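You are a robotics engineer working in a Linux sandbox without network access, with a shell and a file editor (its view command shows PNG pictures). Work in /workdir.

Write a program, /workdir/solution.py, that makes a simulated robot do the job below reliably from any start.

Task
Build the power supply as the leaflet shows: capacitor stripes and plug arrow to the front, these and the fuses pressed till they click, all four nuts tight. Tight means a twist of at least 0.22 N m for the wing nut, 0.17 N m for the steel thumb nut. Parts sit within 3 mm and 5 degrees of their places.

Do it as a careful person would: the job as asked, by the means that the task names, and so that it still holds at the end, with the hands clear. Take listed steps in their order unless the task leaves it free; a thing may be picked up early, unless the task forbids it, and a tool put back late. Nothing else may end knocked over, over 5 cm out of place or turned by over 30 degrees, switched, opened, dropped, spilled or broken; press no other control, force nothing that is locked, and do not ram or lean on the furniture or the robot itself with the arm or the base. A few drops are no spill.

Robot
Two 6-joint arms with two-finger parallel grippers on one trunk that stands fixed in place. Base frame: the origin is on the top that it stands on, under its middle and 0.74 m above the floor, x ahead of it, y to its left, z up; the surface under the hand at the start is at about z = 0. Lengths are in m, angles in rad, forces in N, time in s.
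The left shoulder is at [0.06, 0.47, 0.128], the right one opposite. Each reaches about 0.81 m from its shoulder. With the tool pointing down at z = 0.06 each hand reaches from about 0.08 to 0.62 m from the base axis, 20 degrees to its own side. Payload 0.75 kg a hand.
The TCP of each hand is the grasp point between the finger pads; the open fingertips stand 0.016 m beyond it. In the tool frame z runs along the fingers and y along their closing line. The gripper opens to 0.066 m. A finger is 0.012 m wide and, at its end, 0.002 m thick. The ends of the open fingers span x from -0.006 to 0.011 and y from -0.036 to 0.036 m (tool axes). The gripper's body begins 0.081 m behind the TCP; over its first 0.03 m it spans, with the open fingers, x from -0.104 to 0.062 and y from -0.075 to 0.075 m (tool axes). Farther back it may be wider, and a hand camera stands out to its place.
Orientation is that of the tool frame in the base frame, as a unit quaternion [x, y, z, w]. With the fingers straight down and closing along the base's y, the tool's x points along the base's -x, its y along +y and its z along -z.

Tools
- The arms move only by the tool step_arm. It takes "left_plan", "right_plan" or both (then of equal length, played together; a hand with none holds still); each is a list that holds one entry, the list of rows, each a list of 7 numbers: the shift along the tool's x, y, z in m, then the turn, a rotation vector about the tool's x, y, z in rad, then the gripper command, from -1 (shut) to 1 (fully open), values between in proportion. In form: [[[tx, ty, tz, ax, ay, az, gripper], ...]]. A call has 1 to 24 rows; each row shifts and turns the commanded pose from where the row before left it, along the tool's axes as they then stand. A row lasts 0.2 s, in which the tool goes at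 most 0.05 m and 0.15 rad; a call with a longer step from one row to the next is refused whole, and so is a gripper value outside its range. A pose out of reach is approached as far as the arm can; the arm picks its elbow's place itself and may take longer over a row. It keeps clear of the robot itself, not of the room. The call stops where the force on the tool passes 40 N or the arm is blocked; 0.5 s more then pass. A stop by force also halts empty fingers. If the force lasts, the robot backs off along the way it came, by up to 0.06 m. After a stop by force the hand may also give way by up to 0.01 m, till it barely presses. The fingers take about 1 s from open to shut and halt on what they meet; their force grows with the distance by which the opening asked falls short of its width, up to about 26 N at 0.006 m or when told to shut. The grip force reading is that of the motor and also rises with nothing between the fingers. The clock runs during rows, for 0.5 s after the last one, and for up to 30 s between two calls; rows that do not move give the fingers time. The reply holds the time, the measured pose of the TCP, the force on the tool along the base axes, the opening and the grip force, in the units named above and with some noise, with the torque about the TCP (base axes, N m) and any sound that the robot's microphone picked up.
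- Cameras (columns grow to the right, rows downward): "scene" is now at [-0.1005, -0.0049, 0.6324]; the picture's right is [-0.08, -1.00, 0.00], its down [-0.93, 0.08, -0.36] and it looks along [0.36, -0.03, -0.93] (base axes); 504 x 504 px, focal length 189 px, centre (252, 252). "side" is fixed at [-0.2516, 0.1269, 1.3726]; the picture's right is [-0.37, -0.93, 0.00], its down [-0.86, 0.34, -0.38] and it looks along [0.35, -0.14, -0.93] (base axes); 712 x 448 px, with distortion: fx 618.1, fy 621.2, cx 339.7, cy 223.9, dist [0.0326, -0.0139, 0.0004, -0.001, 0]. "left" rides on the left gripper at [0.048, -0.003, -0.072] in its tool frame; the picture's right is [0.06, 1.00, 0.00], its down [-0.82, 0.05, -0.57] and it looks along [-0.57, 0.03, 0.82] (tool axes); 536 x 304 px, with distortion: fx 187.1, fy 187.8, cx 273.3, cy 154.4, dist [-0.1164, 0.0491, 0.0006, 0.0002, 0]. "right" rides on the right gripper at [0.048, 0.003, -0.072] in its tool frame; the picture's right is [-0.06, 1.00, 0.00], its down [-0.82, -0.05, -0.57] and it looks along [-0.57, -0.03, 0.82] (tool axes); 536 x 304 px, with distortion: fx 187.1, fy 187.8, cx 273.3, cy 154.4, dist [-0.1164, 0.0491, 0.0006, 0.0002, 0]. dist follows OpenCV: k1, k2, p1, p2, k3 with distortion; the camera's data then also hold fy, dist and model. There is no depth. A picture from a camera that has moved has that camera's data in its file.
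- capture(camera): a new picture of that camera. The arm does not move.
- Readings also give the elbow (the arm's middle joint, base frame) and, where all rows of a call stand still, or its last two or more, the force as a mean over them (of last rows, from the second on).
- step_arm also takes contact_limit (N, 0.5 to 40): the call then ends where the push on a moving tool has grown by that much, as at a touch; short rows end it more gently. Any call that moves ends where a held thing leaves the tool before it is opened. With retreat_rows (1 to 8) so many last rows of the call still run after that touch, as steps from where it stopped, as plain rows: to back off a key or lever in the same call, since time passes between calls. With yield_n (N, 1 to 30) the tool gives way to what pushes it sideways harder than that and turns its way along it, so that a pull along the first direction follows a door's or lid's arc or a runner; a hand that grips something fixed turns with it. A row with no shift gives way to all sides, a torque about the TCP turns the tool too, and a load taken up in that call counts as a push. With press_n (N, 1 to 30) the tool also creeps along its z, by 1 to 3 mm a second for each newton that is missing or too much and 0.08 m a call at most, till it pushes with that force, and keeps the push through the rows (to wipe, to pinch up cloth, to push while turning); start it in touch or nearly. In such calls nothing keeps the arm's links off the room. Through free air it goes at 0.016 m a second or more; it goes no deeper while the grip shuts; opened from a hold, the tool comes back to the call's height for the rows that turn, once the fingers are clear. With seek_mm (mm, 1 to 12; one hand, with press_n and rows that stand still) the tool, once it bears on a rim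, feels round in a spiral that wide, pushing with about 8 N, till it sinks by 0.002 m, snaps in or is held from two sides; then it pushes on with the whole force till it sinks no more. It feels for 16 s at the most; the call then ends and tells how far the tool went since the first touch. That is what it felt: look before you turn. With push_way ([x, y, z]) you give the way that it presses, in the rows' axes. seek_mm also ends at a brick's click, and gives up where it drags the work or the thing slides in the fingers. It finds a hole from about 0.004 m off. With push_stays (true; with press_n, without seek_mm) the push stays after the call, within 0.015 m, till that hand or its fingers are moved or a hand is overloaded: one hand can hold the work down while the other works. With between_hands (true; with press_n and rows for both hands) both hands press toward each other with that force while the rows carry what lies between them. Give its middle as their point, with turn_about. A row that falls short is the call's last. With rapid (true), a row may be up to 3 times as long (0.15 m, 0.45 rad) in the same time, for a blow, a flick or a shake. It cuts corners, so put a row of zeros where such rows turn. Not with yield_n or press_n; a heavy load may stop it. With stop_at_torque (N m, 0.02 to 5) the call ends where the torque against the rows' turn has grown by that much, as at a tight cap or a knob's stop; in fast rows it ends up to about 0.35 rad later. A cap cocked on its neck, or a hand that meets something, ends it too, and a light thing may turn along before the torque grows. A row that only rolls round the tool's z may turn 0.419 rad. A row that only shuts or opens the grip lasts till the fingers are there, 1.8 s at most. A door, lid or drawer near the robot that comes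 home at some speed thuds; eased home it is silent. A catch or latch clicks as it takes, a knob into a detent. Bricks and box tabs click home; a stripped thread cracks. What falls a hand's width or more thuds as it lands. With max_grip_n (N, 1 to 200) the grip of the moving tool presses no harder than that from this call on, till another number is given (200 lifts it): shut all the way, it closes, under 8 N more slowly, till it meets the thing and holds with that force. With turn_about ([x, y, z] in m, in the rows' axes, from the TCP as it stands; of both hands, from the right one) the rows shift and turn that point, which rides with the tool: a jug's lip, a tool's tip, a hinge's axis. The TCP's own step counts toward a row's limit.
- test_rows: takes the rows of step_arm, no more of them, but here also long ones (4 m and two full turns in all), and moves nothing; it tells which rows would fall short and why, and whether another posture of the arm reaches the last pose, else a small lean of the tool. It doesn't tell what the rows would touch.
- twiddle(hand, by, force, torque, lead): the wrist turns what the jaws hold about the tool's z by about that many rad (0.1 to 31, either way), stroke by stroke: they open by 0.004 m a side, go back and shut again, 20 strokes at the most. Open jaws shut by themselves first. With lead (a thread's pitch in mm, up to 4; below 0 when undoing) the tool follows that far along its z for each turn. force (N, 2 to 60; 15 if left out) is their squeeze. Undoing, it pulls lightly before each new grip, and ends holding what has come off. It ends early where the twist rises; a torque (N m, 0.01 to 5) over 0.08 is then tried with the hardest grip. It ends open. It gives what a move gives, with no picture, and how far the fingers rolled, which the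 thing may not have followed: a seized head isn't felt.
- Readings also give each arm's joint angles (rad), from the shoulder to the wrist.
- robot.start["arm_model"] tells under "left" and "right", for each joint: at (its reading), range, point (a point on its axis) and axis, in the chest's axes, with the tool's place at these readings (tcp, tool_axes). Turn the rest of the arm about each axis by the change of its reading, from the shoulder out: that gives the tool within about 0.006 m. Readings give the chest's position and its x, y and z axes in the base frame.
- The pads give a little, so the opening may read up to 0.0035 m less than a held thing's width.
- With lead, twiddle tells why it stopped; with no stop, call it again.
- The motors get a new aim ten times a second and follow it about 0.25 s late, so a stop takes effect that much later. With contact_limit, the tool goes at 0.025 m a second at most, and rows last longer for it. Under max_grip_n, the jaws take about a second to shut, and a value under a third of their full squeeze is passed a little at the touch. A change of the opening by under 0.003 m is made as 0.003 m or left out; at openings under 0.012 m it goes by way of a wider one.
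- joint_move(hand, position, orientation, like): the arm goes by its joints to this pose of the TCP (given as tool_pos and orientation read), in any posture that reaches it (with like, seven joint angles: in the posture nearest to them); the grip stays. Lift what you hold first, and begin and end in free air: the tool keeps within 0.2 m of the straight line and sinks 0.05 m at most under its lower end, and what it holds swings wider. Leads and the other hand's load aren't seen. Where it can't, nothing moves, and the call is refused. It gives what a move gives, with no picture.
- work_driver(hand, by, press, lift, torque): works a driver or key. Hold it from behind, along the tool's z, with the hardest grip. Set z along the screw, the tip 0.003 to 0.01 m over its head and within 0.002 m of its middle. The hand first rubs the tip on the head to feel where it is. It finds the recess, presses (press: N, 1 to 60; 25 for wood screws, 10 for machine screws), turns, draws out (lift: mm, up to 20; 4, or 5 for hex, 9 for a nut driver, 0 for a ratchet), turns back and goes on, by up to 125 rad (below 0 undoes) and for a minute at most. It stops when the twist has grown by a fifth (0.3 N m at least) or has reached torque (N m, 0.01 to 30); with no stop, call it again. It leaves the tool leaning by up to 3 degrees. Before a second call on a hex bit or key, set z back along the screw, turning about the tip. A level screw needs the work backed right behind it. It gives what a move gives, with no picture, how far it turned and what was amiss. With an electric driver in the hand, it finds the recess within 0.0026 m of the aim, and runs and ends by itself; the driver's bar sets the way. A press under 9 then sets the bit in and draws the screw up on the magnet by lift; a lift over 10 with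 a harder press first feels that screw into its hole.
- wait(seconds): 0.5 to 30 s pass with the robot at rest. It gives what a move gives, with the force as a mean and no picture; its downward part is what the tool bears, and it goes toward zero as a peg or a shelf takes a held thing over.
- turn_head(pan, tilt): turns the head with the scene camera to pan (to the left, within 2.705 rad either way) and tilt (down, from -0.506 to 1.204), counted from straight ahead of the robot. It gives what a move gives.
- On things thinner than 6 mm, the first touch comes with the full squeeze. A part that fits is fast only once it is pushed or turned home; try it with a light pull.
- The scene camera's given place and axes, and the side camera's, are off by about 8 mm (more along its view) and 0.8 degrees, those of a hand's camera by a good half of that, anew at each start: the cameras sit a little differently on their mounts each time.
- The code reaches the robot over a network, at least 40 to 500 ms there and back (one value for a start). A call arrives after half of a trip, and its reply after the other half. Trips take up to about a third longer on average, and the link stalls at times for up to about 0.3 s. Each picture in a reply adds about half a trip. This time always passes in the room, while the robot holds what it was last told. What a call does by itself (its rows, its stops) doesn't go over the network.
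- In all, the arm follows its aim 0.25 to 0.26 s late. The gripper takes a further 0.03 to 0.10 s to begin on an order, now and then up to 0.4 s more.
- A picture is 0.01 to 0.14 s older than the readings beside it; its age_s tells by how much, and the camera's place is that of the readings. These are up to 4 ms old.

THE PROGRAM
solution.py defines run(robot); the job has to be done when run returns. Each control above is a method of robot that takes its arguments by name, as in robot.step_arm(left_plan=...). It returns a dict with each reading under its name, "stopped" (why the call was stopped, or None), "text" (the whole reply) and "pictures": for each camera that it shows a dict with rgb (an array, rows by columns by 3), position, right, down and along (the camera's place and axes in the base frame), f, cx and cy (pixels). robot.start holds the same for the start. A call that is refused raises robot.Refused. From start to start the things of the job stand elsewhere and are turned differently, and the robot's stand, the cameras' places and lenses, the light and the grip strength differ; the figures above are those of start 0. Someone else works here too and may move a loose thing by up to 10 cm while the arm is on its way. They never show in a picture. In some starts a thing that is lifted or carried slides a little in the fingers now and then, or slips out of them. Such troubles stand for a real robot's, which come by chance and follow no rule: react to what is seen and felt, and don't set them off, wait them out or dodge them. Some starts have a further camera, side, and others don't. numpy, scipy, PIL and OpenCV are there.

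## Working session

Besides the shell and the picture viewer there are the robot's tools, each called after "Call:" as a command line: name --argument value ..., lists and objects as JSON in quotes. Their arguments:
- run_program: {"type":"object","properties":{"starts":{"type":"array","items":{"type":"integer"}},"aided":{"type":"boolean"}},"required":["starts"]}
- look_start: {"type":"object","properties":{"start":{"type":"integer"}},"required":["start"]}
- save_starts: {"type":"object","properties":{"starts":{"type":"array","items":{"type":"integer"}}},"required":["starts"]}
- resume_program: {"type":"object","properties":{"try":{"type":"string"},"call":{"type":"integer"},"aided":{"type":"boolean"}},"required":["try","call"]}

Start 0 reads:
time_s: 0.0
left_tool_pos: [0.3677, 0.1978, 0.2188]
left_orientation: [0.002, 1.0, 0.005, -0.005]
left_contact_force: [-0.1, 0.1, 0.7]
left_torque: [0.02, 0.0, 0.01]
left_grip_width: 0.0659
left_gripper_force: 0.1
left_joint angles: [0.724, 0.185, 0.0, 1.365, 0.0, 1.607, 0.719]
left_elbow: [0.145, 0.3949, 0.4118]
right_tool_pos: [0.3343, -0.1129, 0.2182]
right_orientation: [-0.002, 1.0, -0.007, -0.005]
right_contact_force: [0.0, 0.6, -0.7]
right_torque: [0.02, -0.02, -0.02]
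right_grip_width: 0.0659
right_gripper_force: 0.1
right_joint angles: [0.916, 0.335, 0.0, 1.148, 0.002, 1.676, 0.911]
right_elbow: [0.1541, -0.3469, 0.392]
chest position: [0.0001, 0.0001, 0.1279]
chest axes: [[1.0, -0.0004, 0.0], [0.0004, 1.0, 0.0], [0.0, 0.0, 1.0]]
head pan, tilt: [-0.082, 1.201]
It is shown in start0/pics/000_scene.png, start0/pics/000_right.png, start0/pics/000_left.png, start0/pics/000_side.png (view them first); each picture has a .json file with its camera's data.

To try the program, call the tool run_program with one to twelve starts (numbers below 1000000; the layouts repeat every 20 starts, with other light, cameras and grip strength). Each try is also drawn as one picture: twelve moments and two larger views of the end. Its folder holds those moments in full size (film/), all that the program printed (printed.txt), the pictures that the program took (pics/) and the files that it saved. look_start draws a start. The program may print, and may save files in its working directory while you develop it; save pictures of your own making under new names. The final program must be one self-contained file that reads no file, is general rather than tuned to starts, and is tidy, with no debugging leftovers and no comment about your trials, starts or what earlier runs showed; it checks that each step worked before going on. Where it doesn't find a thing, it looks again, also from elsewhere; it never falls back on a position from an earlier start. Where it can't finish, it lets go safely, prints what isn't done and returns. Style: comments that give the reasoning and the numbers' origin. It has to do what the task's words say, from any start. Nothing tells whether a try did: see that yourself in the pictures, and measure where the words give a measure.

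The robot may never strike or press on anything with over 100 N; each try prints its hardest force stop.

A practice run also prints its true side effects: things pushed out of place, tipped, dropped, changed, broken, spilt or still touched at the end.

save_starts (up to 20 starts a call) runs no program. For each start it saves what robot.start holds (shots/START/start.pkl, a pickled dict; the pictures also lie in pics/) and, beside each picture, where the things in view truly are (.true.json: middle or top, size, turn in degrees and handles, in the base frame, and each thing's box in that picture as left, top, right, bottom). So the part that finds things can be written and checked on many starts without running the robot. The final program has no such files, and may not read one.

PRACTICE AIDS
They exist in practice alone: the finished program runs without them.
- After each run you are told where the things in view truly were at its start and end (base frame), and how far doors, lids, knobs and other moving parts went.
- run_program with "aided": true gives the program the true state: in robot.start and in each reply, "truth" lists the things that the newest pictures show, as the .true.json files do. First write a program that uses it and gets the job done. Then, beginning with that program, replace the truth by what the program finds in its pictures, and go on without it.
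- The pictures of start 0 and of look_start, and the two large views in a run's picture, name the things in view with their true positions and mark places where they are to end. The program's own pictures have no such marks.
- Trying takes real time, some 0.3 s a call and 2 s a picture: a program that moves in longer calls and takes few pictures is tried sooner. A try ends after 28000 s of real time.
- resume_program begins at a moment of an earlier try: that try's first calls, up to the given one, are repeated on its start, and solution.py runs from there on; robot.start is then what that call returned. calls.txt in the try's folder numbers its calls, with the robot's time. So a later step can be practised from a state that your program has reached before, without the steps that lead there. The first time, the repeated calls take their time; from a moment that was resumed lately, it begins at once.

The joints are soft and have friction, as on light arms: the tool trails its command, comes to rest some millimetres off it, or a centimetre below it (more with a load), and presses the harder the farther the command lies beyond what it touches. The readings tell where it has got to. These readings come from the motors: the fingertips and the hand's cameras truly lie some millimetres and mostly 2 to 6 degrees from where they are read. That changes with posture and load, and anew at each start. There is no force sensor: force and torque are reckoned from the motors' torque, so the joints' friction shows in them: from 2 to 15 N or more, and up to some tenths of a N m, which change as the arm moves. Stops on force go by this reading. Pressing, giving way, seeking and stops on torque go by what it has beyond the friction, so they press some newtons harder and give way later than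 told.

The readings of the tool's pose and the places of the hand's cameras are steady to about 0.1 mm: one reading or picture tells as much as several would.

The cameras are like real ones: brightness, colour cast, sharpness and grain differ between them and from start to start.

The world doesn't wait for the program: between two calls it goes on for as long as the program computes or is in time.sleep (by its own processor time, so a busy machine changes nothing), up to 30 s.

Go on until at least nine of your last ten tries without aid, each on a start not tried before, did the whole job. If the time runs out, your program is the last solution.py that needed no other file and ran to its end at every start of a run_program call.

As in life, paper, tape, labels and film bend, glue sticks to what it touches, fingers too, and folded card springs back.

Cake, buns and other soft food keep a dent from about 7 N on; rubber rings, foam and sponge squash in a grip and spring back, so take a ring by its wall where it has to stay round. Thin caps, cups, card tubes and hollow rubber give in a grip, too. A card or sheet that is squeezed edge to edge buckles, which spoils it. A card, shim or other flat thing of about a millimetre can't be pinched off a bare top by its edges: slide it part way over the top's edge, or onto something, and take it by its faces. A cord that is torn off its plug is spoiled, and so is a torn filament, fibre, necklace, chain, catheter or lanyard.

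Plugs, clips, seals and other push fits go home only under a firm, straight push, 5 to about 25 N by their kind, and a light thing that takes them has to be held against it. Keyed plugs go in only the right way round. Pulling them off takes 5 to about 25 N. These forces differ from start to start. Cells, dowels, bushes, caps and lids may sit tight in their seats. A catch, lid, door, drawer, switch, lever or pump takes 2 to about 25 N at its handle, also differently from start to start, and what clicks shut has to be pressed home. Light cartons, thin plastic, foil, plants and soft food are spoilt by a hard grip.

```bash
cd /workdir && ls -laR . | head -50 && for f in start0/pics/*.json; do echo $f; cat $f; echo; done; nproc; free -g; python3 -V
```

```text
.:
total 16
drwxr-xr-x  4 agent agent 4096 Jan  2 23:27 .
drwxr-xr-x 22 root  root  4096 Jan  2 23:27 ..
drwxr-xr-x  2 agent agent 4096 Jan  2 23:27 pics
drwxr-xr-x  3 agent agent 4096 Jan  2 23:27 start0

./pics:
total 8
drwxr-xr-x 2 agent agent 4096 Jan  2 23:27 .
drwxr-xr-x 4 agent agent 4096 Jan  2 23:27 ..

./start0:
total 12
drwxr-xr-x 3 agent agent 4096 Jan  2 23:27 .
drwxr-xr-x 4 agent agent 4096 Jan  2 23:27 ..
drwxr-xr-x 2 agent agent 4096 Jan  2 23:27 pics

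./start0/pics:
total 1308
drwxr-xr-x 2 agent agent   4096 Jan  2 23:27 .
drwxr-xr-x 3 agent agent   4096 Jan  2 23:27 ..
-rw-r--r-- 1 agent agent    276 Jan  1  1970 000_left.json
-rw-r--r-- 1 agent agent 204145 Jan  1  1970 000_left.png
-rw-r--r-- 1 agent agent    279 Jan  1  1970 000_right.json
-rw-r--r-- 1 agent agent 228196 Jan  1  1970 000_right.png
-rw-r--r-- 1 agent agent    198 Jan  1  1970 000_scene.json
-rw-r--r-- 1 agent agent 356216 Jan  1  1970 000_scene.png
-rw-r--r-- 1 agent agent    274 Jan  1  1970 000_side.json
-rw-r--r-- 1 agent agent 522772 Jan  1  1970 000_side.png
start0/pics/000_left.json
{"position": [0.3212, 0.1942, 0.2914], "right": [-0.0551, 0.9984, 0.0123], "down": [0.8236, 0.0384, 0.5659], "along": [0.5645, 0.0414, -0.8244], "f": 187.1, "cx": 273.3, "cy": 154.4, "fy": 187.8, "dist": [-0.1164, 0.0491, 0.0006, 0.0002, 0], "model": "radial", "age_s": 0.045}
start0/pics/000_right.json
{"position": [0.2876, -0.1097, 0.2896], "right": [0.0564, 0.9983, -0.0126], "down": [0.8236, -0.0394, 0.5658], "along": [0.5643, -0.0422, -0.8244], "f": 187.1, "cx": 273.3, "cy": 154.4, "fy": 187.8, "dist": [-0.1164, 0.0491, 0.0006, 0.0002, 0], "model": "radial", "age_s": 0.021}
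start0/pics/000_scene.json
{"position": [-0.1005, -0.0049, 0.6324], "right": [-0.0827, -0.9966, 0.0], "down": [-0.9288, 0.0771, -0.3624], "along": [0.3611, -0.03, -0.932], "f": 188.8, "cx": 252.0, "cy": 252.0, "age_s": 0.047}
start0/pics/000_side.json
{"position": [-0.2516, 0.1269, 1.3726], "right": [-0.3693, -0.9293, 0.0], "down": [-0.86, 0.3418, -0.3789], "along": [0.3522, -0.14, -0.9254], "f": 618.1, "cx": 339.7, "cy": 223.9, "fy": 621.2, "dist": [0.0326, -0.0139, 0.0004, -0.001, 0], "model": "radial", "age_s": 0.059}
2
               total        used        free      shared  buff/cache   available
Mem:               3           0           3           0           0           3
Swap:              0           0           0
Python 3.13.15
```

View /workdir/start0/pics/000_scene.png

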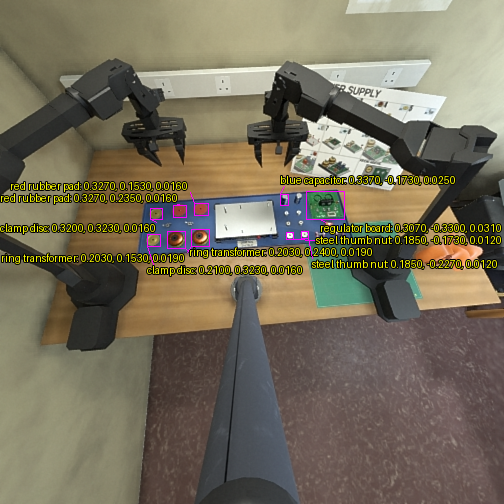

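View /workdir/start0/pics/000_right.png

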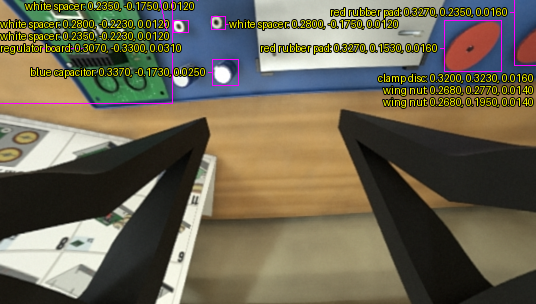

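View /workdir/start0/pics/000_left.png

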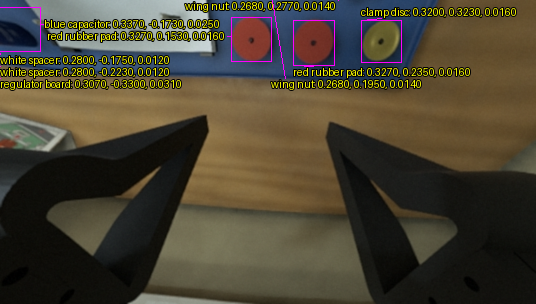

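View /workdir/start0/pics/000_side.png

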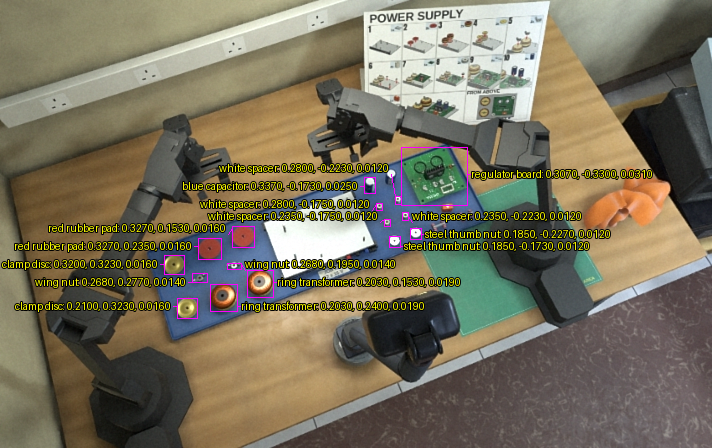

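Call:
save_starts --starts '[0,1,2,3,4,5,6,7,8,9,10,11,12,13,14,15,16,17,18,19]'

```text
shots/0: start.pkl, pics/000_scene.true.json, pics/000_right.true.json, pics/000_left.true.json, pics/000_side.true.json
shots/1: start.pkl, pics/000_scene.true.json, pics/000_right.true.json, pics/000_left.true.json, pics/000_side.true.json
shots/2: start.pkl, pics/000_scene.true.json, pics/000_right.true.json, pics/000_left.true.json, pics/000_side.true.json
shots/3: start.pkl, pics/000_scene.true.json, pics/000_right.true.json, pics/000_left.true.json, pics/000_side.true.json
shots/4: start.pkl, pics/000_scene.true.json, pics/000_right.true.json, pics/000_left.true.json, pics/000_side.true.json
shots/5: start.pkl, pics/000_scene.true.json, pics/000_right.true.json, pics/000_left.true.json, pics/000_side.true.json
shots/6: start.pkl, pics/000_scene.true.json, pics/000_right.true.json, pics/000_left.true.json, pics/000_side.true.json
shots/7: start.pkl, pics/000_scene.true.json, pics/000_right.true.json, pics/000_left.true.json, pics/000_side.true.json
shots/8: start.pkl, pics/000_scene.true.json, pics/000_right.true.json, pics/000_left.true.json, pics/000_side.true.json
shots/9: start.pkl, pics/000_scene.true.json, pics/000_right.true.json, pics/000_left.true.json, pics/000_side.true.json
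shots/10: start.pkl, pics/000_scene.true.json, pics/000_right.true.json, pics/000_left.true.json, pics/000_side.true.json
shots/11: start.pkl, pics/000_scene.true.json, pics/000_right.true.json, pics/000_left.true.json, pics/000_side.true.json
shots/12: start.pkl, pics/000_scene.true.json, pics/000_right.true.json, pics/000_left.true.json, pics/000_side.true.json
shots/13: start.pkl, pics/000_scene.true.json, pics/000_right.true.json, pics/000_left.true.json, pics/000_side.true.json
shots/14: start.pkl, pics/000_scene.true.json, pics/000_right.true.json, pics/000_left.true.json, pics/000_side.true.json
shots/15: start.pkl, pics/000_scene.true.json, pics/000_right.true.json, pics/000_left.true.json, pics/000_side.true.json
shots/16: start.pkl, pics/000_scene.true.json, pics/000_right.true.json, pics/000_left.true.json, pics/000_side.true.json
shots/17: start.pkl, pics/000_scene.true.json, pics/000_right.true.json, pics/000_left.true.json, pics/000_side.true.json
shots/18: start.pkl, pics/000_scene.true.json, pics/000_right.true.json, pics/000_left.true.json, pics/000_side.true.json
shots/19: start.pkl, pics/000_scene.true.json, pics/000_right.true.json, pics/000_left.true.json, pics/000_side.true.json
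```

Call:
look_start --start 1

```text
time_s: 0.0
left_tool_pos: [0.3176, 0.153, 0.2611]
left_orientation: [0.003, 1.0, 0.005, -0.005]
left_contact_force: [0.2, -0.4, -0.2]
left_torque: [0.02, 0.0, -0.01]
left_grip_width: 0.0661
left_gripper_force: 0.1
left_joint angles: [0.887, 0.192, 0.0, 1.213, 0.002, 1.752, 0.881]
left_elbow: [0.1329, 0.3801, 0.4111]
right_tool_pos: [0.3298, -0.1242, 0.2184]
right_orientation: [-0.002, 1.0, -0.006, -0.004]
right_contact_force: [0.1, 0.9, 0.1]
right_torque: [-0.02, -0.01, 0.0]
right_grip_width: 0.0661
right_gripper_force: 0.0
right_joint angles: [0.909, 0.288, 0.0, 1.218, 0.0, 1.651, 0.904]
right_elbow: [0.147, -0.3582, 0.3991]
chest position: [0.0001, 0.0001, 0.128]
chest axes: [[1.0, -0.0004, 0.0], [0.0004, 1.0, 0.0], [0.0, 0.0, 1.0]]
head pan, tilt: [-0.066, 1.133]
pictures: runs/002_start1/pics/000_scene.png, runs/002_start1/pics/000_right.png, runs/002_start1/pics/000_left.png, runs/002_start1/pics/000_side.png
```

```bash
cd /workdir && cat shots/0/pics/000_scene.true.json; echo; cat shots/0/pics/000_side.true.json | head -c 3000; python3 -c "
import pickle
d=pickle.load(open('shots/0/start.pkl','rb'))
for k,v in d.items():
    if k!='pictures': print(k,':',v)
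for k,v in d['pictures'].items(): print(k,{a:(b.shape if hasattr(b,'shape') else b) for a,b in v.items()})
"; pip list 2>/dev/null; which gcc g++ cc
```

```text
{"time_s": 0.0, "things": [{"name": "red rubber pad", "centre": [0.327, 0.235, 0.016], "size": [0.052, 0.049, 0.003], "yaw": -90.0, "tilt": 0, "foot_top_z": [0.014, 0.017], "box": [173, 205, 186, 217]}, {"name": "ring transformer", "centre": [0.203, 0.24, 0.019], "size": [0.058, 0.058, 0.028], "yaw": -90.0, "tilt": 0, "foot_top_z": [0.005, 0.033], "box": [167, 231, 185, 248]}, {"name": "clamp disc", "centre": [0.32, 0.323, 0.016], "size": [0.046, 0.044, 0.003], "yaw": -90.0, "tilt": 0, "foot_top_z": [0.014, 0.017], "box": [150, 208, 162, 219]}, {"name": "red rubber pad", "centre": [0.327, 0.153, 0.016], "size": [0.052, 0.049, 0.003], "yaw": -90.0, "tilt": 0, "foot_top_z": [0.014, 0.017], "box": [194, 203, 208, 215]}, {"name": "ring transformer", "centre": [0.203, 0.153, 0.019], "size": [0.058, 0.058, 0.028], "yaw": -90.0, "tilt": 0, "foot_top_z": [0.005, 0.033], "box": [191, 229, 209, 246]}, {"name": "clamp disc", "centre": [0.21, 0.323, 0.016], "size": [0.046, 0.044, 0.003], "yaw": -90.0, "tilt": 0, "foot_top_z": [0.014, 0.017], "box": [147, 234, 160, 246]}, {"name": "white spacer", "centre": [0.28, -0.175, 0.012], "size": [0.013, 0.012, 0.014], "yaw": -90.0, "tilt": 0, "foot_top_z": [0.005, 0.019]}, {"name": "white spacer", "centre": [0.235, -0.175, 0.012], "size": [0.013, 0.012, 0.014], "yaw": -90.0, "tilt": 0, "foot_top_z": [0.005, 0.019]}, {"name": "white spacer", "centre": [0.28, -0.223, 0.012], "size": [0.013, 0.012, 0.014], "yaw": -90.0, "tilt": 0, "foot_top_z": [0.005, 0.019]}, {"name": "white spacer", "centre": [0.235, -0.223, 0.012], "size": [0.013, 0.012, 0.014], "yaw": -90.0, "tilt": 0, "foot_top_z":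 [0.005, 0.019]}, {"name": "regulator board", "centre": [0.307, -0.33, 0.031], "size": [0.122, 0.122, 0.032], "yaw": -90.0, "tilt": 0, "foot_top_z": [0.015, 0.047], "box": [306, 191, 344, 219]}, {"name": "wing nut", "centre": [0.268, 0.277, 0.014], "size": [0.034, 0.013, 0.017], "yaw": -78.0, "tilt": 0, "foot_top_z": [0.005, 0.022]}, {"name": "wing nut", "centre": [0.268, 0.195, 0.014], "size": [0.034, 0.013, 0.017], "yaw": -103.0, "tilt": 0, "foot_top_z": [0.005, 0.022]}, {"name": "steel thumb nut", "centre": [0.185, -0.173, 0.012], "size": [0.024, 0.023, 0.014], "yaw": -90.0, "tilt": 0, "foot_top_z": [0.005, 0.019], "box": [286, 232, 293, 239]}, {"name": "steel thumb nut", "centre": [0.185, -0.227, 0.012], "size": [0.024, 0.023, 0.014], "yaw": -90.0, "tilt": 0, "foot_top_z": [0.005, 0.019], "box": [301, 231, 308, 238]}, {"name": "blue capacitor", "centre": [0.337, -0.173, 0.025], "size": [0.025, 0.025, 0.04], "yaw": -55.0, "tilt": 0, "foot_top_z": [0.005, 0.045], "box": [280, 194, 288, 205]}]}
{"time_s": 0.0, "things": [{"name": "red rubber pad", "centre": [0.327, 0.235, 0.016], "size": [0.052, 0.049, 0.003], "yaw": -90.0, "tilt": 0, "foot_top_z": [0.014, 0.017], "box": [198, 238, 221, 259]}, {"name": "ring transformer", "centre": [0.203, 0.24, 0.019], "size": [0.058, 0.058, 0.028], "yaw": -90.0, "tilt": 0, "foot_top_z": [0.005, 0.033], "box": [210, 284, 237, 311]}, {"name": "clamp disc", "centre": [0.32, 0.323, 0.016], "size": [0.046, 0.044, 0.003], "yaw": -90.0, "tilt": 0, "foot_top_z": [0.014, 0.017], "box": [164, 255, 184, 274]}, {"name": "red rubber pad", "centre": [0.327, 0.153, 0.016], "size": [0.052, 0.049, 0.003], "yaw": -90.0, "tilt": 0, "foot_top_z": [0.014, 0.017], "box": [232, 226, 254, 247]}, {"name": "ring transformer", "centre": [0.203, 0.153, 0.019], "size":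 [0.058, 0.058, 0.028], "yaw": -90.0, "tilt": 0, "foot_top_z": [0.005, 0.033], "box": [247, 270, 273, 297]}, {"name": "clamp disc", "centre": [0.21, 0.323, 0.016], "size": [0.046, 0.044, 0.003], "yaw": -90.0, "tilt": 0, "foot_top_z": [0.014, 0.017], "box": [177, 298, 197, 318]}, {"name": "white spacer", "centre": [0.28, -0.175, 0.012], "size": [0.013, 0.012, 0.014], "yaw": -90.0, "tilt": 0, "foot_top_z": [0.005, 0.019], "box": [376, 203, 382, 210]}, {"name": "white spacer", "centre": [0.235, -0.175, 0.012], "size": [0.013, 0.012, 0.014], "yaw": -90.0, "tilt": 0, "foot_top_z": [0.005, 0.019], "box": [384, 219, 390, 226]}, {"name": "white spacer", "centre": [0.28, -0.223, 0.012], "size": [0.013, 0.012, 0.014], "yaw": -90.0, "tilt": 0, "foot_top_z": [0.005, 0.019], "box": [395, 196, 401, 204]}, {"name": "white spacer", "centre": [0.235, -0.223, 0.012], "size": [0.013, 0.012, 0.014], "yaw": -90.0, "tilt": 0, "foot_top_z": [0.005, 0.019], "box": [402, 212, 408, 220]}, {"name": "regulator board", "centre": [0.307, -0.33, 0.031], "size": [0.122, 0.122, 0.032], "yaw": -90.0, "tilt": 0, "foot_top_z": [0.015, 0.047], "box": [401, 147, 467, 205]}, {"name": "wing nut", "centre": [0.268, 0.277, 0.014], "size": [0.034, 0.013, 0.017], "yaw": -78.0, "tilt": 0, "foot_top_z": [0.005, 0.022], "box": [192, 273, 207, 282]}, {"name": "wing nut", "centre": [0.268, 0.195, 0.014], "size": [0.034, 0.013, 0.017], "yaw": -103.0, "tilt": 0, "foot_top_z": [0.005, 0.022], "box": [227, 263, 241, 269]}, {"name": "steel thumb nut", "centre": [0.185, -0.173, 0.012], "size": [0.024, 0.023, 0.014], "yaw": -90.0, "tilt": 0, "foot_top_z": [0.005, 0.019], "box": [389, 236, 400, 247]}, {"name": "steel thumb nut", "centre": [0.185, -0.227, 0.012], "size": [0.024, 0.023, 0.014], "yaw": -90.0, "tilt": 0, "foot_top_z":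 [0.005, 0.019], "box": [410, 228, 421, 239]}, {"name": "blue capacitor", "centre": [0.337, -0.173, 0.025], "size": [0.025, 0.025, 0.04], "yaw": -55.0, "tilt": 0, "foot_top_z": [0.005, 0.045], "box": [364, 177, 375, 193]}]}stopped : None
text : time_s: 0.0
left_tool_pos: [0.3677, 0.1978, 0.2188]
left_orientation: [0.002, 1.0, 0.005, -0.005]
left_contact_force: [-0.1, 0.1, 0.7]
left_torque: [0.02, 0.0, 0.01]
left_grip_width: 0.0659
left_gripper_force: 0.1
left_joint angles: [0.724, 0.185, 0.0, 1.365, 0.0, 1.607, 0.719]
left_elbow: [0.145, 0.3949, 0.4118]
right_tool_pos: [0.3343, -0.1129, 0.2182]
right_orientation: [-0.002, 1.0, -0.007, -0.005]
right_contact_force: [0.0, 0.6, -0.7]
right_torque: [0.02, -0.02, -0.02]
right_grip_width: 0.0659
right_gripper_force: 0.1
right_joint angles: [0.916, 0.335, 0.0, 1.148, 0.002, 1.676, 0.911]
right_elbow: [0.1541, -0.3469, 0.392]
chest position: [0.0001, 0.0001, 0.1279]
chest axes: [[1.0, -0.0004, 0.0], [0.0004, 1.0, 0.0], [0.0, 0.0, 1.0]]
head pan, tilt: [-0.082, 1.201]
time_s : 0.0
left_tool_pos : [0.3677, 0.1978, 0.2188]
left_orientation : [0.002, 1.0, 0.005, -0.005]
left_contact_force : [-0.1, 0.1, 0.7]
left_torque : [0.02, 0.0, 0.01]
left_grip_width : 0.0659
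left_gripper_force : 0.1
left_joint angles : [0.724, 0.185, 0.0, 1.365, 0.0, 1.607, 0.719]
left_elbow : [0.145, 0.3949, 0.4118]
right_tool_pos : [0.3343, -0.1129, 0.2182]
right_orientation : [-0.002, 1.0, -0.007, -0.005]
right_contact_force : [0.0, 0.6, -0.7]
right_torque : [0.02, -0.02, -0.02]
right_grip_width : 0.0659
right_gripper_force : 0.1
right_joint angles : [0.916, 0.335, 0.0, 1.148, 0.002, 1.676, 0.911]
right_elbow : [0.1541, -0.3469, 0.392]
chest position : [0.0001, 0.0001, 0.1279]
chest axes : [[1.0, -0.0004, 0.0], [0.0004, 1.0, 0.0], [0.0, 0.0, 1.0]]
head pan, tilt : [-0.082, 1.201]
arm_model : {'left': {'at': [0.72431, 0.18448, 0.0, 1.36432, -0.00017, 1.60832, 0.7196], 'range': [[-3.05433, 3.05433], [-1.81514, 1.22173], [0.0, 0.0], [0.03491, 3.10669], [-3.05433, 3.05433], [-1.8326, 2.19911], [-3.05433, 3.05433]], 'point': [[0.06, 0.47, -0.048], [0.06, 0.47, 0.0], [0.06, 0.47, 0.0], [0.1451, 0.3947, 0.284], [0.2948, 0.2622, 0.2884], [0.3697, 0.196, 0.2906], [0.3685, 0.1971, 0.1859]], 'axis': [[0.0, 0.0, -1.0], [0.6626, 0.7489, 0.0], [0.0, 0.0, 0.0], [0.6626, 0.7489, 0.0], [-0.7488, 0.6625, -0.022], [0.6626, 0.749, 0.0002], [0.0115, -0.0104, 0.9999]], 'slides': [False, False, False, False, False, False, False], 'tcp': [0.3675, 0.1981, 0.0909], 'tool_axes': [[-0.9999, 0.0039, 0.0107], [0.004, 0.9999, 0.0104], [-0.0107, 0.0104, -0.9999]]}, 'right': {'at': [0.91595, 0.33493, 0.0, 1.14843, 0.00105, 1.67569, 0.91124], 'range': [[-3.05433, 3.05433], [-1.81514, 1.22173], [0.0, 0.0], [0.03491, 3.10669], [-3.05433, 3.05433], [-1.8326, 2.19911], [-3.05433, 3.05433]], 'point': [[0.06, -0.47, -0.048], [0.06, -0.47, 0.0], [0.06, -0.47, 0.0], [0.1543, -0.3472, 0.2638], [0.2757, -0.1892, 0.2812], [0.3364, -0.1102, 0.29], [0.3352, -0.1116, 0.1852]], 'axis': [[0.0, 0.0, 1.0],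 [-0.7931, 0.6091, 0.0], [0.0, 0.0, 0.0], [-0.7931, 0.6091, 0.0], [0.6068, 0.7901, 0.0872], [-0.7931, 0.609, 0.001], [-0.0116, -0.0133, -0.9998]], 'slides': [False, False, False, False, False, False, False], 'tcp': [0.3341, -0.1128, 0.0902], 'tool_axes': [[-0.9999, -0.0038, 0.0108], [-0.0039, 0.9999, -0.0133], [-0.0108, -0.0133, -0.9999]]}}
scene {'position': (3,), 'right': (3,), 'down': (3,), 'along': (3,), 'f': 188.8, 'cx': 252.0, 'cy': 252.0, 'age_s': 0.047, 'rgb': (504, 504, 3)}
right {'position': (3,), 'right': (3,), 'down': (3,), 'along': (3,), 'f': 187.1, 'cx': 273.3, 'cy': 154.4, 'fy': 187.8, 'dist': (5,), 'model': 'radial', 'age_s': 0.021, 'rgb': (304, 536, 3)}
left {'position': (3,), 'right': (3,), 'down': (3,), 'along': (3,), 'f': 187.1, 'cx': 273.3, 'cy': 154.4, 'fy': 187.8, 'dist': (5,), 'model': 'radial', 'age_s': 0.045, 'rgb': (304, 536, 3)}
side {'position': (3,), 'right': (3,), 'down': (3,), 'along': (3,), 'f': 618.1, 'cx': 339.7, 'cy': 223.9, 'fy': 621.2, 'dist': (5,), 'model': 'radial', 'age_s': 0.059, 'rgb': (448, 712, 3)}which: no gcc in (/usr/local/sbin:/usr/local/bin:/usr/sbin:/usr/bin:/sbin:/bin)
which: no g++ in (/usr/local/sbin:/usr/local/bin:/usr/sbin:/usr/bin:/sbin:/bin)
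which: no cc in (/usr/local/sbin:/usr/local/bin:/usr/sbin:/usr/bin:/sbin:/bin)
```

View /workdir/runs/002_start1/pics/000_side.png

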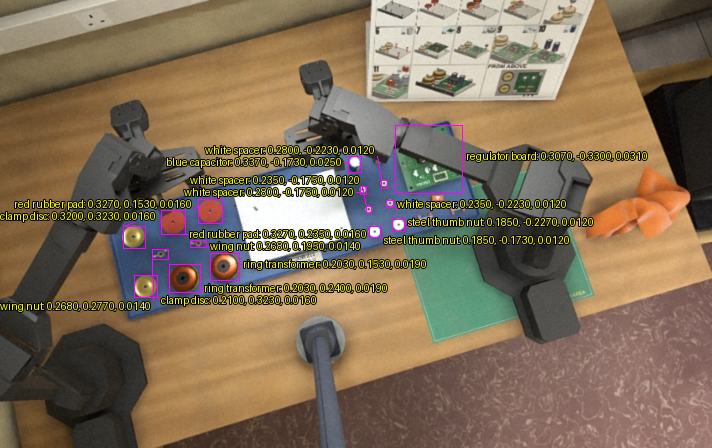

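```bash
cd /workdir && python3 -c "
import json,glob,pickle
for s in range(20):
    th={}
    for f in glob.glob(f'shots/{s}/pics/*.true.json'):
        for t in json.load(open(f))['things']:
            th[(t['name'],tuple(t.get('centre',t.get('top'))))]=t
    d=pickle.load(open(f'shots/{s}/start.pkl','rb'))
    print('== start',s, d['chest position'], d['left_tool_pos'], d['right_tool_pos'], {k:(v['rgb'].shape,v['f']) for k,v in d['pictures'].items()})
    for k in sorted(th): 
        t=th[k]
        print('   ',k[0],k[1],t['size'],t['yaw'],t['foot_top_z'], {a:b for a,b in t.items() if a not in('name','centre','size','yaw','foot_top_z','box','tilt')} or '')
" > /tmp/all.txt; grep -c . /tmp/all.txt; sed -n 1,110p /tmp/all.txt; grep == /tmp/all.txt; python3 -c "
import cv2,scipy,numpy,PIL; print(cv2.__version__,scipy.__version__,numpy.__version__,PIL.__version__)
import pkgutil; print([m.name for m in pkgutil.iter_modules() if 'site-packages' in str(m.module_finder)])"
```

```text
340
== start 0 [0.0001, 0.0001, 0.1279] [0.3677, 0.1978, 0.2188] [0.3343, -0.1129, 0.2182] {'scene': ((504, 504, 3), 188.8), 'right': ((304, 536, 3), 187.1), 'left': ((304, 536, 3), 187.1), 'side': ((448, 712, 3), 618.1)}
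    blue capacitor (0.337, -0.173, 0.025) [0.025, 0.025, 0.04] -55.0 [0.005, 0.045] 
    clamp disc (0.21, 0.323, 0.016) [0.046, 0.044, 0.003] -90.0 [0.014, 0.017] 
    clamp disc (0.32, 0.323, 0.016) [0.046, 0.044, 0.003] -90.0 [0.014, 0.017] 
    red rubber pad (0.327, 0.153, 0.016) [0.052, 0.049, 0.003] -90.0 [0.014, 0.017] 
    red rubber pad (0.327, 0.235, 0.016) [0.052, 0.049, 0.003] -90.0 [0.014, 0.017] 
    regulator board (0.307, -0.33, 0.031) [0.122, 0.122, 0.032] -90.0 [0.015, 0.047] 
    ring transformer (0.203, 0.153, 0.019) [0.058, 0.058, 0.028] -90.0 [0.005, 0.033] 
    ring transformer (0.203, 0.24, 0.019) [0.058, 0.058, 0.028] -90.0 [0.005, 0.033] 
    steel thumb nut (0.185, -0.227, 0.012) [0.024, 0.023, 0.014] -90.0 [0.005, 0.019] 
    steel thumb nut (0.185, -0.173, 0.012) [0.024, 0.023, 0.014] -90.0 [0.005, 0.019] 
    white spacer (0.235, -0.223, 0.012) [0.013, 0.012, 0.014] -90.0 [0.005, 0.019] 
    white spacer (0.235, -0.175, 0.012) [0.013, 0.012, 0.014] -90.0 [0.005, 0.019] 
    white spacer (0.28, -0.223, 0.012) [0.013, 0.012, 0.014] -90.0 [0.005, 0.019] 
    white spacer (0.28, -0.175, 0.012) [0.013, 0.012, 0.014] -90.0 [0.005, 0.019] 
    wing nut (0.268, 0.195, 0.014) [0.034, 0.013, 0.017] -103.0 [0.005, 0.022] 
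    wing nut (0.268, 0.277, 0.014) [0.034, 0.013, 0.017] -78.0 [0.005, 0.022] 
== start 1 [0.0001, 0.0001, 0.128] [0.3176, 0.153, 0.2611] [0.3298, -0.1242, 0.2184] {'scene': ((504, 504, 3), 252.6), 'right': ((304, 536, 3), 187.1), 'left': ((304, 536, 3), 187.1), 'side': ((448, 712, 3), 521.2)}
    blue capacitor (0.337, -0.173, 0.025) [0.025, 0.025, 0.04] -55.0 [0.005, 0.045] 
    clamp disc (0.21, 0.323, 0.016) [0.046, 0.044, 0.003] -90.0 [0.014, 0.017] 
    clamp disc (0.32, 0.323, 0.016) [0.046, 0.044, 0.003] -90.0 [0.014, 0.017] 
    red rubber pad (0.327, 0.153, 0.016) [0.052, 0.049, 0.003] -90.0 [0.014, 0.017] 
    red rubber pad (0.327, 0.235, 0.016) [0.052, 0.049, 0.003] -90.0 [0.014, 0.017] 
    regulator board (0.307, -0.33, 0.031) [0.122, 0.122, 0.032] -90.0 [0.015, 0.047] 
    ring transformer (0.203, 0.153, 0.019) [0.058, 0.058, 0.028] -90.0 [0.005, 0.033] 
    ring transformer (0.203, 0.24, 0.019) [0.058, 0.058, 0.028] -90.0 [0.005, 0.033] 
    steel thumb nut (0.185, -0.227, 0.012) [0.024, 0.023, 0.014] -90.0 [0.005, 0.019] 
    steel thumb nut (0.185, -0.173, 0.012) [0.024, 0.023, 0.014] -90.0 [0.005, 0.019] 
    white spacer (0.235, -0.223, 0.012) [0.013, 0.012, 0.014] -90.0 [0.005, 0.019] 
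    white spacer (0.235, -0.175, 0.012) [0.013, 0.012, 0.014] -90.0 [0.005, 0.019] 
    white spacer (0.28, -0.223, 0.012) [0.013, 0.012, 0.014] -90.0 [0.005, 0.019] 
    white spacer (0.28, -0.175, 0.012) [0.013, 0.012, 0.014] -90.0 [0.005, 0.019] 
    wing nut (0.268, 0.195, 0.014) [0.034, 0.013, 0.017] -103.0 [0.005, 0.022] 
    wing nut (0.268, 0.277, 0.014) [0.034, 0.013, 0.017] -78.0 [0.005, 0.022] 
== start 2 [0.0, -0.0, 0.1278] [0.3279, 0.1283, 0.2184] [0.3425, -0.0836, 0.218] {'scene': ((504, 504, 3), 221.0), 'right': ((304, 536, 3), 187.1), 'left': ((304, 536, 3), 187.1), 'side': ((448, 712, 3), 501.1)}
    blue capacitor (0.337, -0.173, 0.025) [0.025, 0.025, 0.04] -55.0 [0.005, 0.045] 
    clamp disc (0.21, 0.323, 0.016) [0.046, 0.044, 0.003] -90.0 [0.014, 0.017] 
    clamp disc (0.32, 0.323, 0.016) [0.046, 0.044, 0.003] -90.0 [0.014, 0.017] 
    red rubber pad (0.327, 0.153, 0.016) [0.052, 0.049, 0.003] -90.0 [0.014, 0.017] 
    red rubber pad (0.327, 0.235, 0.016) [0.052, 0.049, 0.003] -90.0 [0.014, 0.017] 
    regulator board (0.307, -0.33, 0.031) [0.122, 0.122, 0.032] -90.0 [0.015, 0.047] 
    ring transformer (0.203, 0.153, 0.019) [0.058, 0.058, 0.028] -90.0 [0.005, 0.033] 
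    ring transformer (0.203, 0.24, 0.019) [0.058, 0.058, 0.028] -90.0 [0.005, 0.033] 
    steel thumb nut (0.185, -0.227, 0.012) [0.024, 0.023, 0.014] -90.0 [0.005, 0.019] 
    steel thumb nut (0.185, -0.173, 0.012) [0.024, 0.023, 0.014] -90.0 [0.005, 0.019] 
    white spacer (0.235, -0.223, 0.012) [0.013, 0.012, 0.014] -90.0 [0.005, 0.019] 
    white spacer (0.235, -0.175, 0.012) [0.013, 0.012, 0.014] -90.0 [0.005, 0.019] 
    white spacer (0.28, -0.223, 0.012) [0.013, 0.012, 0.014] -90.0 [0.005, 0.019] 
    white spacer (0.28, -0.175, 0.012) [0.013, 0.012, 0.014] -90.0 [0.005, 0.019] 
    wing nut (0.268, 0.195, 0.014) [0.034, 0.013, 0.017] -103.0 [0.005, 0.022] 
    wing nut (0.268, 0.277, 0.014) [0.034, 0.013, 0.017] -78.0 [0.005, 0.022] 
== start 3 [-0.0001, 0.0001, 0.1281] [0.3253, 0.1372, 0.2584] [0.331, -0.1207, 0.2593] {'scene': ((504, 504, 3), 256.6), 'right': ((304, 536, 3), 187.1), 'left': ((304, 536, 3), 187.1), 'side': ((448, 712, 3), 585.0)}
    blue capacitor (0.337, -0.173, 0.025) [0.025, 0.025, 0.04] -55.0 [0.005, 0.045] 
    clamp disc (0.21, 0.323, 0.016) [0.046, 0.044, 0.003] -90.0 [0.014, 0.017] 
    clamp disc (0.32, 0.323, 0.016) [0.046, 0.044, 0.003] -90.0 [0.014, 0.017] 
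    red rubber pad (0.327, 0.153, 0.016) [0.052, 0.049, 0.003] -90.0 [0.014, 0.017] 
    red rubber pad (0.327, 0.235, 0.016) [0.052, 0.049, 0.003] -90.0 [0.014, 0.017] 
    regulator board (0.307, -0.33, 0.031) [0.122, 0.122, 0.032] -90.0 [0.015, 0.047] 
    ring transformer (0.203, 0.153, 0.019) [0.058, 0.058, 0.028] -90.0 [0.005, 0.033] 
    ring transformer (0.203, 0.24, 0.019) [0.058, 0.058, 0.028] -90.0 [0.005, 0.033] 
    steel thumb nut (0.185, -0.227, 0.012) [0.024, 0.023, 0.014] -90.0 [0.005, 0.019] 
    steel thumb nut (0.185, -0.173, 0.012) [0.024, 0.023, 0.014] -90.0 [0.005, 0.019] 
    white spacer (0.235, -0.223, 0.012) [0.013, 0.012, 0.014] -90.0 [0.005, 0.019] 
    white spacer (0.235, -0.175, 0.012) [0.013, 0.012, 0.014] -90.0 [0.005, 0.019] 
    white spacer (0.28, -0.223, 0.012) [0.013, 0.012, 0.014] -90.0 [0.005, 0.019] 
    white spacer (0.28, -0.175, 0.012) [0.013, 0.012, 0.014] -90.0 [0.005, 0.019] 
    wing nut (0.268, 0.195, 0.014) [0.034, 0.013, 0.017] -103.0 [0.005, 0.022] 
    wing nut (0.268, 0.277, 0.014) [0.034, 0.013, 0.017] -78.0 [0.005, 0.022] 
== start 4 [0.0, 0.0001, 0.128] [0.3166, 0.1569, 0.2692] [0.2628, -0.1178, 0.2185] {'scene': ((504, 504, 3), 196.9), 'right': ((304, 536, 3), 187.1), 'left': ((304, 536, 3), 187.1), 'side': ((448, 712, 3), 607.5)}
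    blue capacitor (0.337, -0.173, 0.025) [0.025, 0.025, 0.04] -55.0 [0.005, 0.045] 
    clamp disc (0.21, 0.323, 0.016) [0.046, 0.044, 0.003] -90.0 [0.014, 0.017] 
    clamp disc (0.32, 0.323, 0.016) [0.046, 0.044, 0.003] -90.0 [0.014, 0.017] 
    red rubber pad (0.327, 0.153, 0.016) [0.052, 0.049, 0.003] -90.0 [0.014, 0.017] 
    red rubber pad (0.327, 0.235, 0.016) [0.052, 0.049, 0.003] -90.0 [0.014, 0.017] 
    regulator board (0.307, -0.33, 0.031) [0.122, 0.122, 0.032] -90.0 [0.015, 0.047] 
    ring transformer (0.203, 0.153, 0.019) [0.058, 0.058, 0.028] -90.0 [0.005, 0.033] 
    ring transformer (0.203, 0.24, 0.019) [0.058, 0.058, 0.028] -90.0 [0.005, 0.033] 
    steel thumb nut (0.185, -0.227, 0.012) [0.024, 0.023, 0.014] -90.0 [0.005, 0.019] 
    steel thumb nut (0.185, -0.173, 0.012) [0.024, 0.023, 0.014] -90.0 [0.005, 0.019] 
    white spacer (0.235, -0.223, 0.012) [0.013, 0.012, 0.014] -90.0 [0.005, 0.019] 
    white spacer (0.235, -0.175, 0.012) [0.013, 0.012, 0.014] -90.0 [0.005, 0.019] 
    white spacer (0.28, -0.223, 0.012) [0.013, 0.012, 0.014] -90.0 [0.005, 0.019] 
    white spacer (0.28, -0.175, 0.012) [0.013, 0.012, 0.014] -90.0 [0.005, 0.019] 
    wing nut (0.268, 0.195, 0.014) [0.034, 0.013, 0.017] -103.0 [0.005, 0.022] 
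    wing nut (0.268, 0.277, 0.014) [0.034, 0.013, 0.017] -78.0 [0.005, 0.022] 
== start 5 [-0.0001, -0.0001, 0.1279] [0.3275, 0.1305, 0.2532] [0.3281, -0.1275, 0.2185] {'scene': ((504, 504, 3), 222.9), 'right': ((304, 536, 3), 187.1), 'left': ((304, 536, 3), 187.1), 'side': ((448, 712, 3), 618.1)}
    blue capacitor (0.337, -0.173, 0.025) [0.025, 0.025, 0.04] -55.0 [0.005, 0.045] 
    clamp disc (0.21, 0.323, 0.016) [0.046, 0.044, 0.003] -90.0 [0.014, 0.017] 
    clamp disc (0.32, 0.323, 0.016) [0.046, 0.044, 0.003] -90.0 [0.014, 0.017] 
    red rubber pad (0.327, 0.153, 0.016) [0.052, 0.049, 0.003] -90.0 [0.014, 0.017] 
    red rubber pad (0.327, 0.235, 0.016) [0.052, 0.049, 0.003] -90.0 [0.014, 0.017] 
    regulator board (0.307, -0.33, 0.031) [0.122, 0.122, 0.032] -90.0 [0.015, 0.047] 
    ring transformer (0.203, 0.153, 0.019) [0.058, 0.058, 0.028] -90.0 [0.005, 0.033] 
    ring transformer (0.203, 0.24, 0.019) [0.058, 0.058, 0.028] -90.0 [0.005, 0.033] 
    steel thumb nut (0.185, -0.227, 0.012) [0.024, 0.023, 0.014] -90.0 [0.005, 0.019] 
    steel thumb nut (0.185, -0.173, 0.012) [0.024, 0.023, 0.014] -90.0 [0.005, 0.019] 
    white spacer (0.235, -0.223, 0.012) [0.013, 0.012, 0.014] -90.0 [0.005, 0.019] 
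    white spacer (0.235, -0.175, 0.012) [0.013, 0.012, 0.014] -90.0 [0.005, 0.019] 
    white spacer (0.28, -0.223, 0.012) [0.013, 0.012, 0.014] -90.0 [0.005, 0.019] 
    white spacer (0.28, -0.175, 0.012) [0.013, 0.012, 0.014] -90.0 [0.005, 0.019] 
    wing nut (0.268, 0.195, 0.014) [0.034, 0.013, 0.017] -103.0 [0.005, 0.022] 
    wing nut (0.268, 0.277, 0.014) [0.034, 0.013, 0.017] -78.0 [0.005, 0.022] 
== start 6 [-0.0001, -0.0001, 0.1279] [0.3221, 0.1433, 0.2471] [0.3262, -0.1345, 0.2183] {'scene': ((504, 504, 3), 235.3), 'right': ((304, 536, 3), 187.1), 'left': ((304, 536, 3), 187.1), 'side': ((448, 712, 3), 531.9)}
    blue capacitor (0.337, -0.173, 0.025) [0.025, 0.025, 0.04] -55.0 [0.005, 0.045] 
    clamp disc (0.21, 0.323, 0.016) [0.046, 0.044, 0.003] -90.0 [0.014, 0.017] 
    clamp disc (0.32, 0.323, 0.016) [0.046, 0.044, 0.003] -90.0 [0.014, 0.017] 
    red rubber pad (0.327, 0.153, 0.016) [0.052, 0.049, 0.003] -90.0 [0.014, 0.017] 
    red rubber pad (0.327, 0.235, 0.016) [0.052, 0.049, 0.003] -90.0 [0.014, 0.017] 
    regulator board (0.307, -0.33, 0.031) [0.122, 0.122, 0.032] -90.0 [0.015, 0.047] 
    ring transformer (0.203, 0.153, 0.019) [0.058, 0.058, 0.028] -90.0 [0.005, 0.033] 
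== start 0 [0.0001, 0.0001, 0.1279] [0.3677, 0.1978, 0.2188] [0.3343, -0.1129, 0.2182] {'scene': ((504, 504, 3), 188.8), 'right': ((304, 536, 3), 187.1), 'left': ((304, 536, 3), 187.1), 'side': ((448, 712, 3), 618.1)}
== start 1 [0.0001, 0.0001, 0.128] [0.3176, 0.153, 0.2611] [0.3298, -0.1242, 0.2184] {'scene': ((504, 504, 3), 252.6), 'right': ((304, 536, 3), 187.1), 'left': ((304, 536, 3), 187.1), 'side': ((448, 712, 3), 521.2)}
== start 2 [0.0, -0.0, 0.1278] [0.3279, 0.1283, 0.2184] [0.3425, -0.0836, 0.218] {'scene': ((504, 504, 3), 221.0), 'right': ((304, 536, 3), 187.1), 'left': ((304, 536, 3), 187.1), 'side': ((448, 712, 3), 501.1)}
== start 3 [-0.0001, 0.0001, 0.1281] [0.3253, 0.1372, 0.2584] [0.331, -0.1207, 0.2593] {'scene': ((504, 504, 3), 256.6), 'right': ((304, 536, 3), 187.1), 'left': ((304, 536, 3), 187.1), 'side': ((448, 712, 3), 585.0)}
== start 4 [0.0, 0.0001, 0.128] [0.3166, 0.1569, 0.2692] [0.2628, -0.1178, 0.2185] {'scene': ((504, 504, 3), 196.9), 'right': ((304, 536, 3), 187.1), 'left': ((304, 536, 3), 187.1), 'side': ((448, 712, 3), 607.5)}
== start 5 [-0.0001, -0.0001, 0.1279] [0.3275, 0.1305, 0.2532] [0.3281, -0.1275, 0.2185] {'scene': ((504, 504, 3), 222.9), 'right': ((304, 536, 3), 187.1), 'left': ((304, 536, 3), 187.1), 'side': ((448, 712, 3), 618.1)}
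== start 6 [-0.0001, -0.0001, 0.1279] [0.3221, 0.1433, 0.2471] [0.3262, -0.1345, 0.2183] {'scene': ((504, 504, 3), 235.3), 'right': ((304, 536, 3), 187.1), 'left': ((304, 536, 3), 187.1), 'side': ((448, 712, 3), 531.9)}
== start 7 [-0.0, 0.0001, 0.1281] [0.3054, 0.1774, 0.2812] [0.3202, -0.1463, 0.2185] {'scene': ((504, 504, 3), 246.7), 'right': ((304, 536, 3), 187.1), 'left': ((304, 536, 3), 187.1), 'side': ((448, 712, 3), 533.1)}
== start 8 [0.0001, -0.0, 0.1282] [0.3602, 0.21, 0.2189] [0.3393, -0.0929, 0.2178] {'scene': ((504, 504, 3), 261.4), 'right': ((304, 536, 3), 187.1), 'left': ((304, 536, 3), 187.1), 'side': ((448, 712, 3), 559.2)}
== start 9 [0.0, 0.0001, 0.128] [0.3236, 0.1396, 0.2186] [0.3264, -0.1336, 0.2648] {'scene': ((504, 504, 3), 224.8), 'right': ((304, 536, 3), 187.1), 'left': ((304, 536, 3), 187.1), 'side': ((448, 712, 3), 537.0)}
== start 10 [-0.0001, -0.0, 0.128] [0.3726, 0.1863, 0.2182] [0.3339, -0.1136, 0.2184] {'scene': ((504, 504, 3), 230.4), 'right': ((304, 536, 3), 187.1), 'left': ((304, 536, 3), 187.1), 'side': ((448, 712, 3), 567.3)}
== start 11 [0.0001, -0.0002, 0.1279] [0.3176, 0.1524, 0.2183] [0.3232, -0.1407, 0.2185] {'scene': ((504, 504, 3), 208.3), 'right': ((304, 536, 3), 187.1), 'left': ((304, 536, 3), 187.1), 'side': ((448, 712, 3), 585.8)}
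== start 12 [0.0, -0.0, 0.1281] [0.3613, 0.2088, 0.219] [0.3422, -0.0825, 0.2172] {'scene': ((504, 504, 3), 228.5), 'right': ((304, 536, 3), 187.1), 'left': ((304, 536, 3), 187.1), 'side': ((448, 712, 3), 618.1)}
== start 13 [0.0001, -0.0001, 0.1281] [0.3119, 0.1666, 0.2784] [0.3424, -0.0827, 0.2173] {'scene': ((504, 504, 3), 220.9), 'right': ((304, 536, 3), 187.1), 'left': ((304, 536, 3), 187.1), 'side': ((448, 712, 3), 599.5)}
== start 14 [-0.0001, 0.0001, 0.1279] [0.3201, 0.1476, 0.2186] [0.2784, -0.0744, 0.2718] {'scene': ((504, 504, 3), 188.5), 'right': ((304, 536, 3), 187.1), 'left': ((304, 536, 3), 187.1), 'side': ((448, 712, 3), 525.3)}
== start 15 [0.0, -0.0, 0.1281] [0.3609, 0.2087, 0.2188] [0.3212, -0.1452, 0.2644] {'scene': ((504, 504, 3), 239.9), 'right': ((304, 536, 3), 187.1), 'left': ((304, 536, 3), 187.1), 'side': ((448, 712, 3), 562.4)}
== start 16 [0.0, -0.0001, 0.1281] [0.3137, 0.1621, 0.2806] [0.3257, -0.135, 0.2639] {'scene': ((504, 504, 3), 196.5), 'right': ((304, 536, 3), 187.1), 'left': ((304, 536, 3), 187.1), 'side': ((448, 712, 3), 584.7)}
== start 17 [-0.0, 0.0, 0.128] [0.3248, 0.1369, 0.2187] [0.3399, -0.0927, 0.2177] {'scene': ((504, 504, 3), 257.4), 'right': ((304, 536, 3), 187.1), 'left': ((304, 536, 3), 187.1), 'side': ((448, 712, 3), 481.0)}
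== start 18 [-0.0001, -0.0001, 0.128] [0.3009, 0.1862, 0.2823] [0.3279, -0.1287, 0.2183] {'scene': ((504, 504, 3), 236.6), 'right': ((304, 536, 3), 187.1), 'left': ((304, 536, 3), 187.1), 'side': ((448, 712, 3), 584.4)}
== start 19 [-0.0001, 0.0002, 0.128] [0.3166, 0.1551, 0.2186] [0.3345, -0.1108, 0.2177] {'scene': ((504, 504, 3), 211.3), 'right': ((304, 536, 3), 187.1), 'left': ((304, 536, 3), 187.1), 'side': ((448, 712, 3), 533.1)}
4.12.0 1.16.1 2.3.5 12.3.0
['OpenGL', 'PIL', 'absl', 'etils', 'fsspec', 'glfw', 'importlib_resources', 'mujoco', 'numpy', 'scipy', 'typing_extensions', 'zipp']
```

```bash
cd /workdir && grep -v == /tmp/all.txt | sort | uniq -c; python3 -c "
import pickle,cv2,numpy as np
ims=[]
for s in range(20):
    d=pickle.load(open(f'shots/{s}/start.pkl','rb'))
    ims.append(cv2.resize(d['pictures']['side']['rgb'],None,fx=.62,fy=.62,interpolation=cv2.INTER_AREA))
im=np.vstack([np.hstack(ims[i*4:i*4+4]) for i in range(5)])
cv2.imwrite('/tmp/m.png',im[...,::-1])
d=pickle.load(open(f'shots/0/start.pkl','rb'))
im=d['pictures']['side']['rgb']
cv2.imwrite('/tmp/a.png',cv2.resize(im[0:130,350:560],None,fx=6,fy=6,interpolation=cv2.INTER_CUBIC)[...,::-1])
cv2.imwrite('/tmp/b.png',cv2.resize(im[130:350,150:500],None,fx=4.5,fy=4.5,interpolation=cv2.INTER_CUBIC)[...,::-1])
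"
```

```text
     20     blue capacitor (0.337, -0.173, 0.025) [0.025, 0.025, 0.04] -55.0 [0.005, 0.045] 
     20     clamp disc (0.21, 0.323, 0.016) [0.046, 0.044, 0.003] -90.0 [0.014, 0.017] 
     20     clamp disc (0.32, 0.323, 0.016) [0.046, 0.044, 0.003] -90.0 [0.014, 0.017] 
     20     red rubber pad (0.327, 0.153, 0.016) [0.052, 0.049, 0.003] -90.0 [0.014, 0.017] 
     20     red rubber pad (0.327, 0.235, 0.016) [0.052, 0.049, 0.003] -90.0 [0.014, 0.017] 
     20     regulator board (0.307, -0.33, 0.031) [0.122, 0.122, 0.032] -90.0 [0.015, 0.047] 
     20     ring transformer (0.203, 0.153, 0.019) [0.058, 0.058, 0.028] -90.0 [0.005, 0.033] 
     20     ring transformer (0.203, 0.24, 0.019) [0.058, 0.058, 0.028] -90.0 [0.005, 0.033] 
     20     steel thumb nut (0.185, -0.173, 0.012) [0.024, 0.023, 0.014] -90.0 [0.005, 0.019] 
     20     steel thumb nut (0.185, -0.227, 0.012) [0.024, 0.023, 0.014] -90.0 [0.005, 0.019] 
     20     white spacer (0.235, -0.175, 0.012) [0.013, 0.012, 0.014] -90.0 [0.005, 0.019] 
     20     white spacer (0.235, -0.223, 0.012) [0.013, 0.012, 0.014] -90.0 [0.005, 0.019] 
     20     white spacer (0.28, -0.175, 0.012) [0.013, 0.012, 0.014] -90.0 [0.005, 0.019] 
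     20     white spacer (0.28, -0.223, 0.012) [0.013, 0.012, 0.014] -90.0 [0.005, 0.019] 
     20     wing nut (0.268, 0.195, 0.014) [0.034, 0.013, 0.017] -103.0 [0.005, 0.022] 
     20     wing nut (0.268, 0.277, 0.014) [0.034, 0.013, 0.017] -78.0 [0.005, 0.022] 
```

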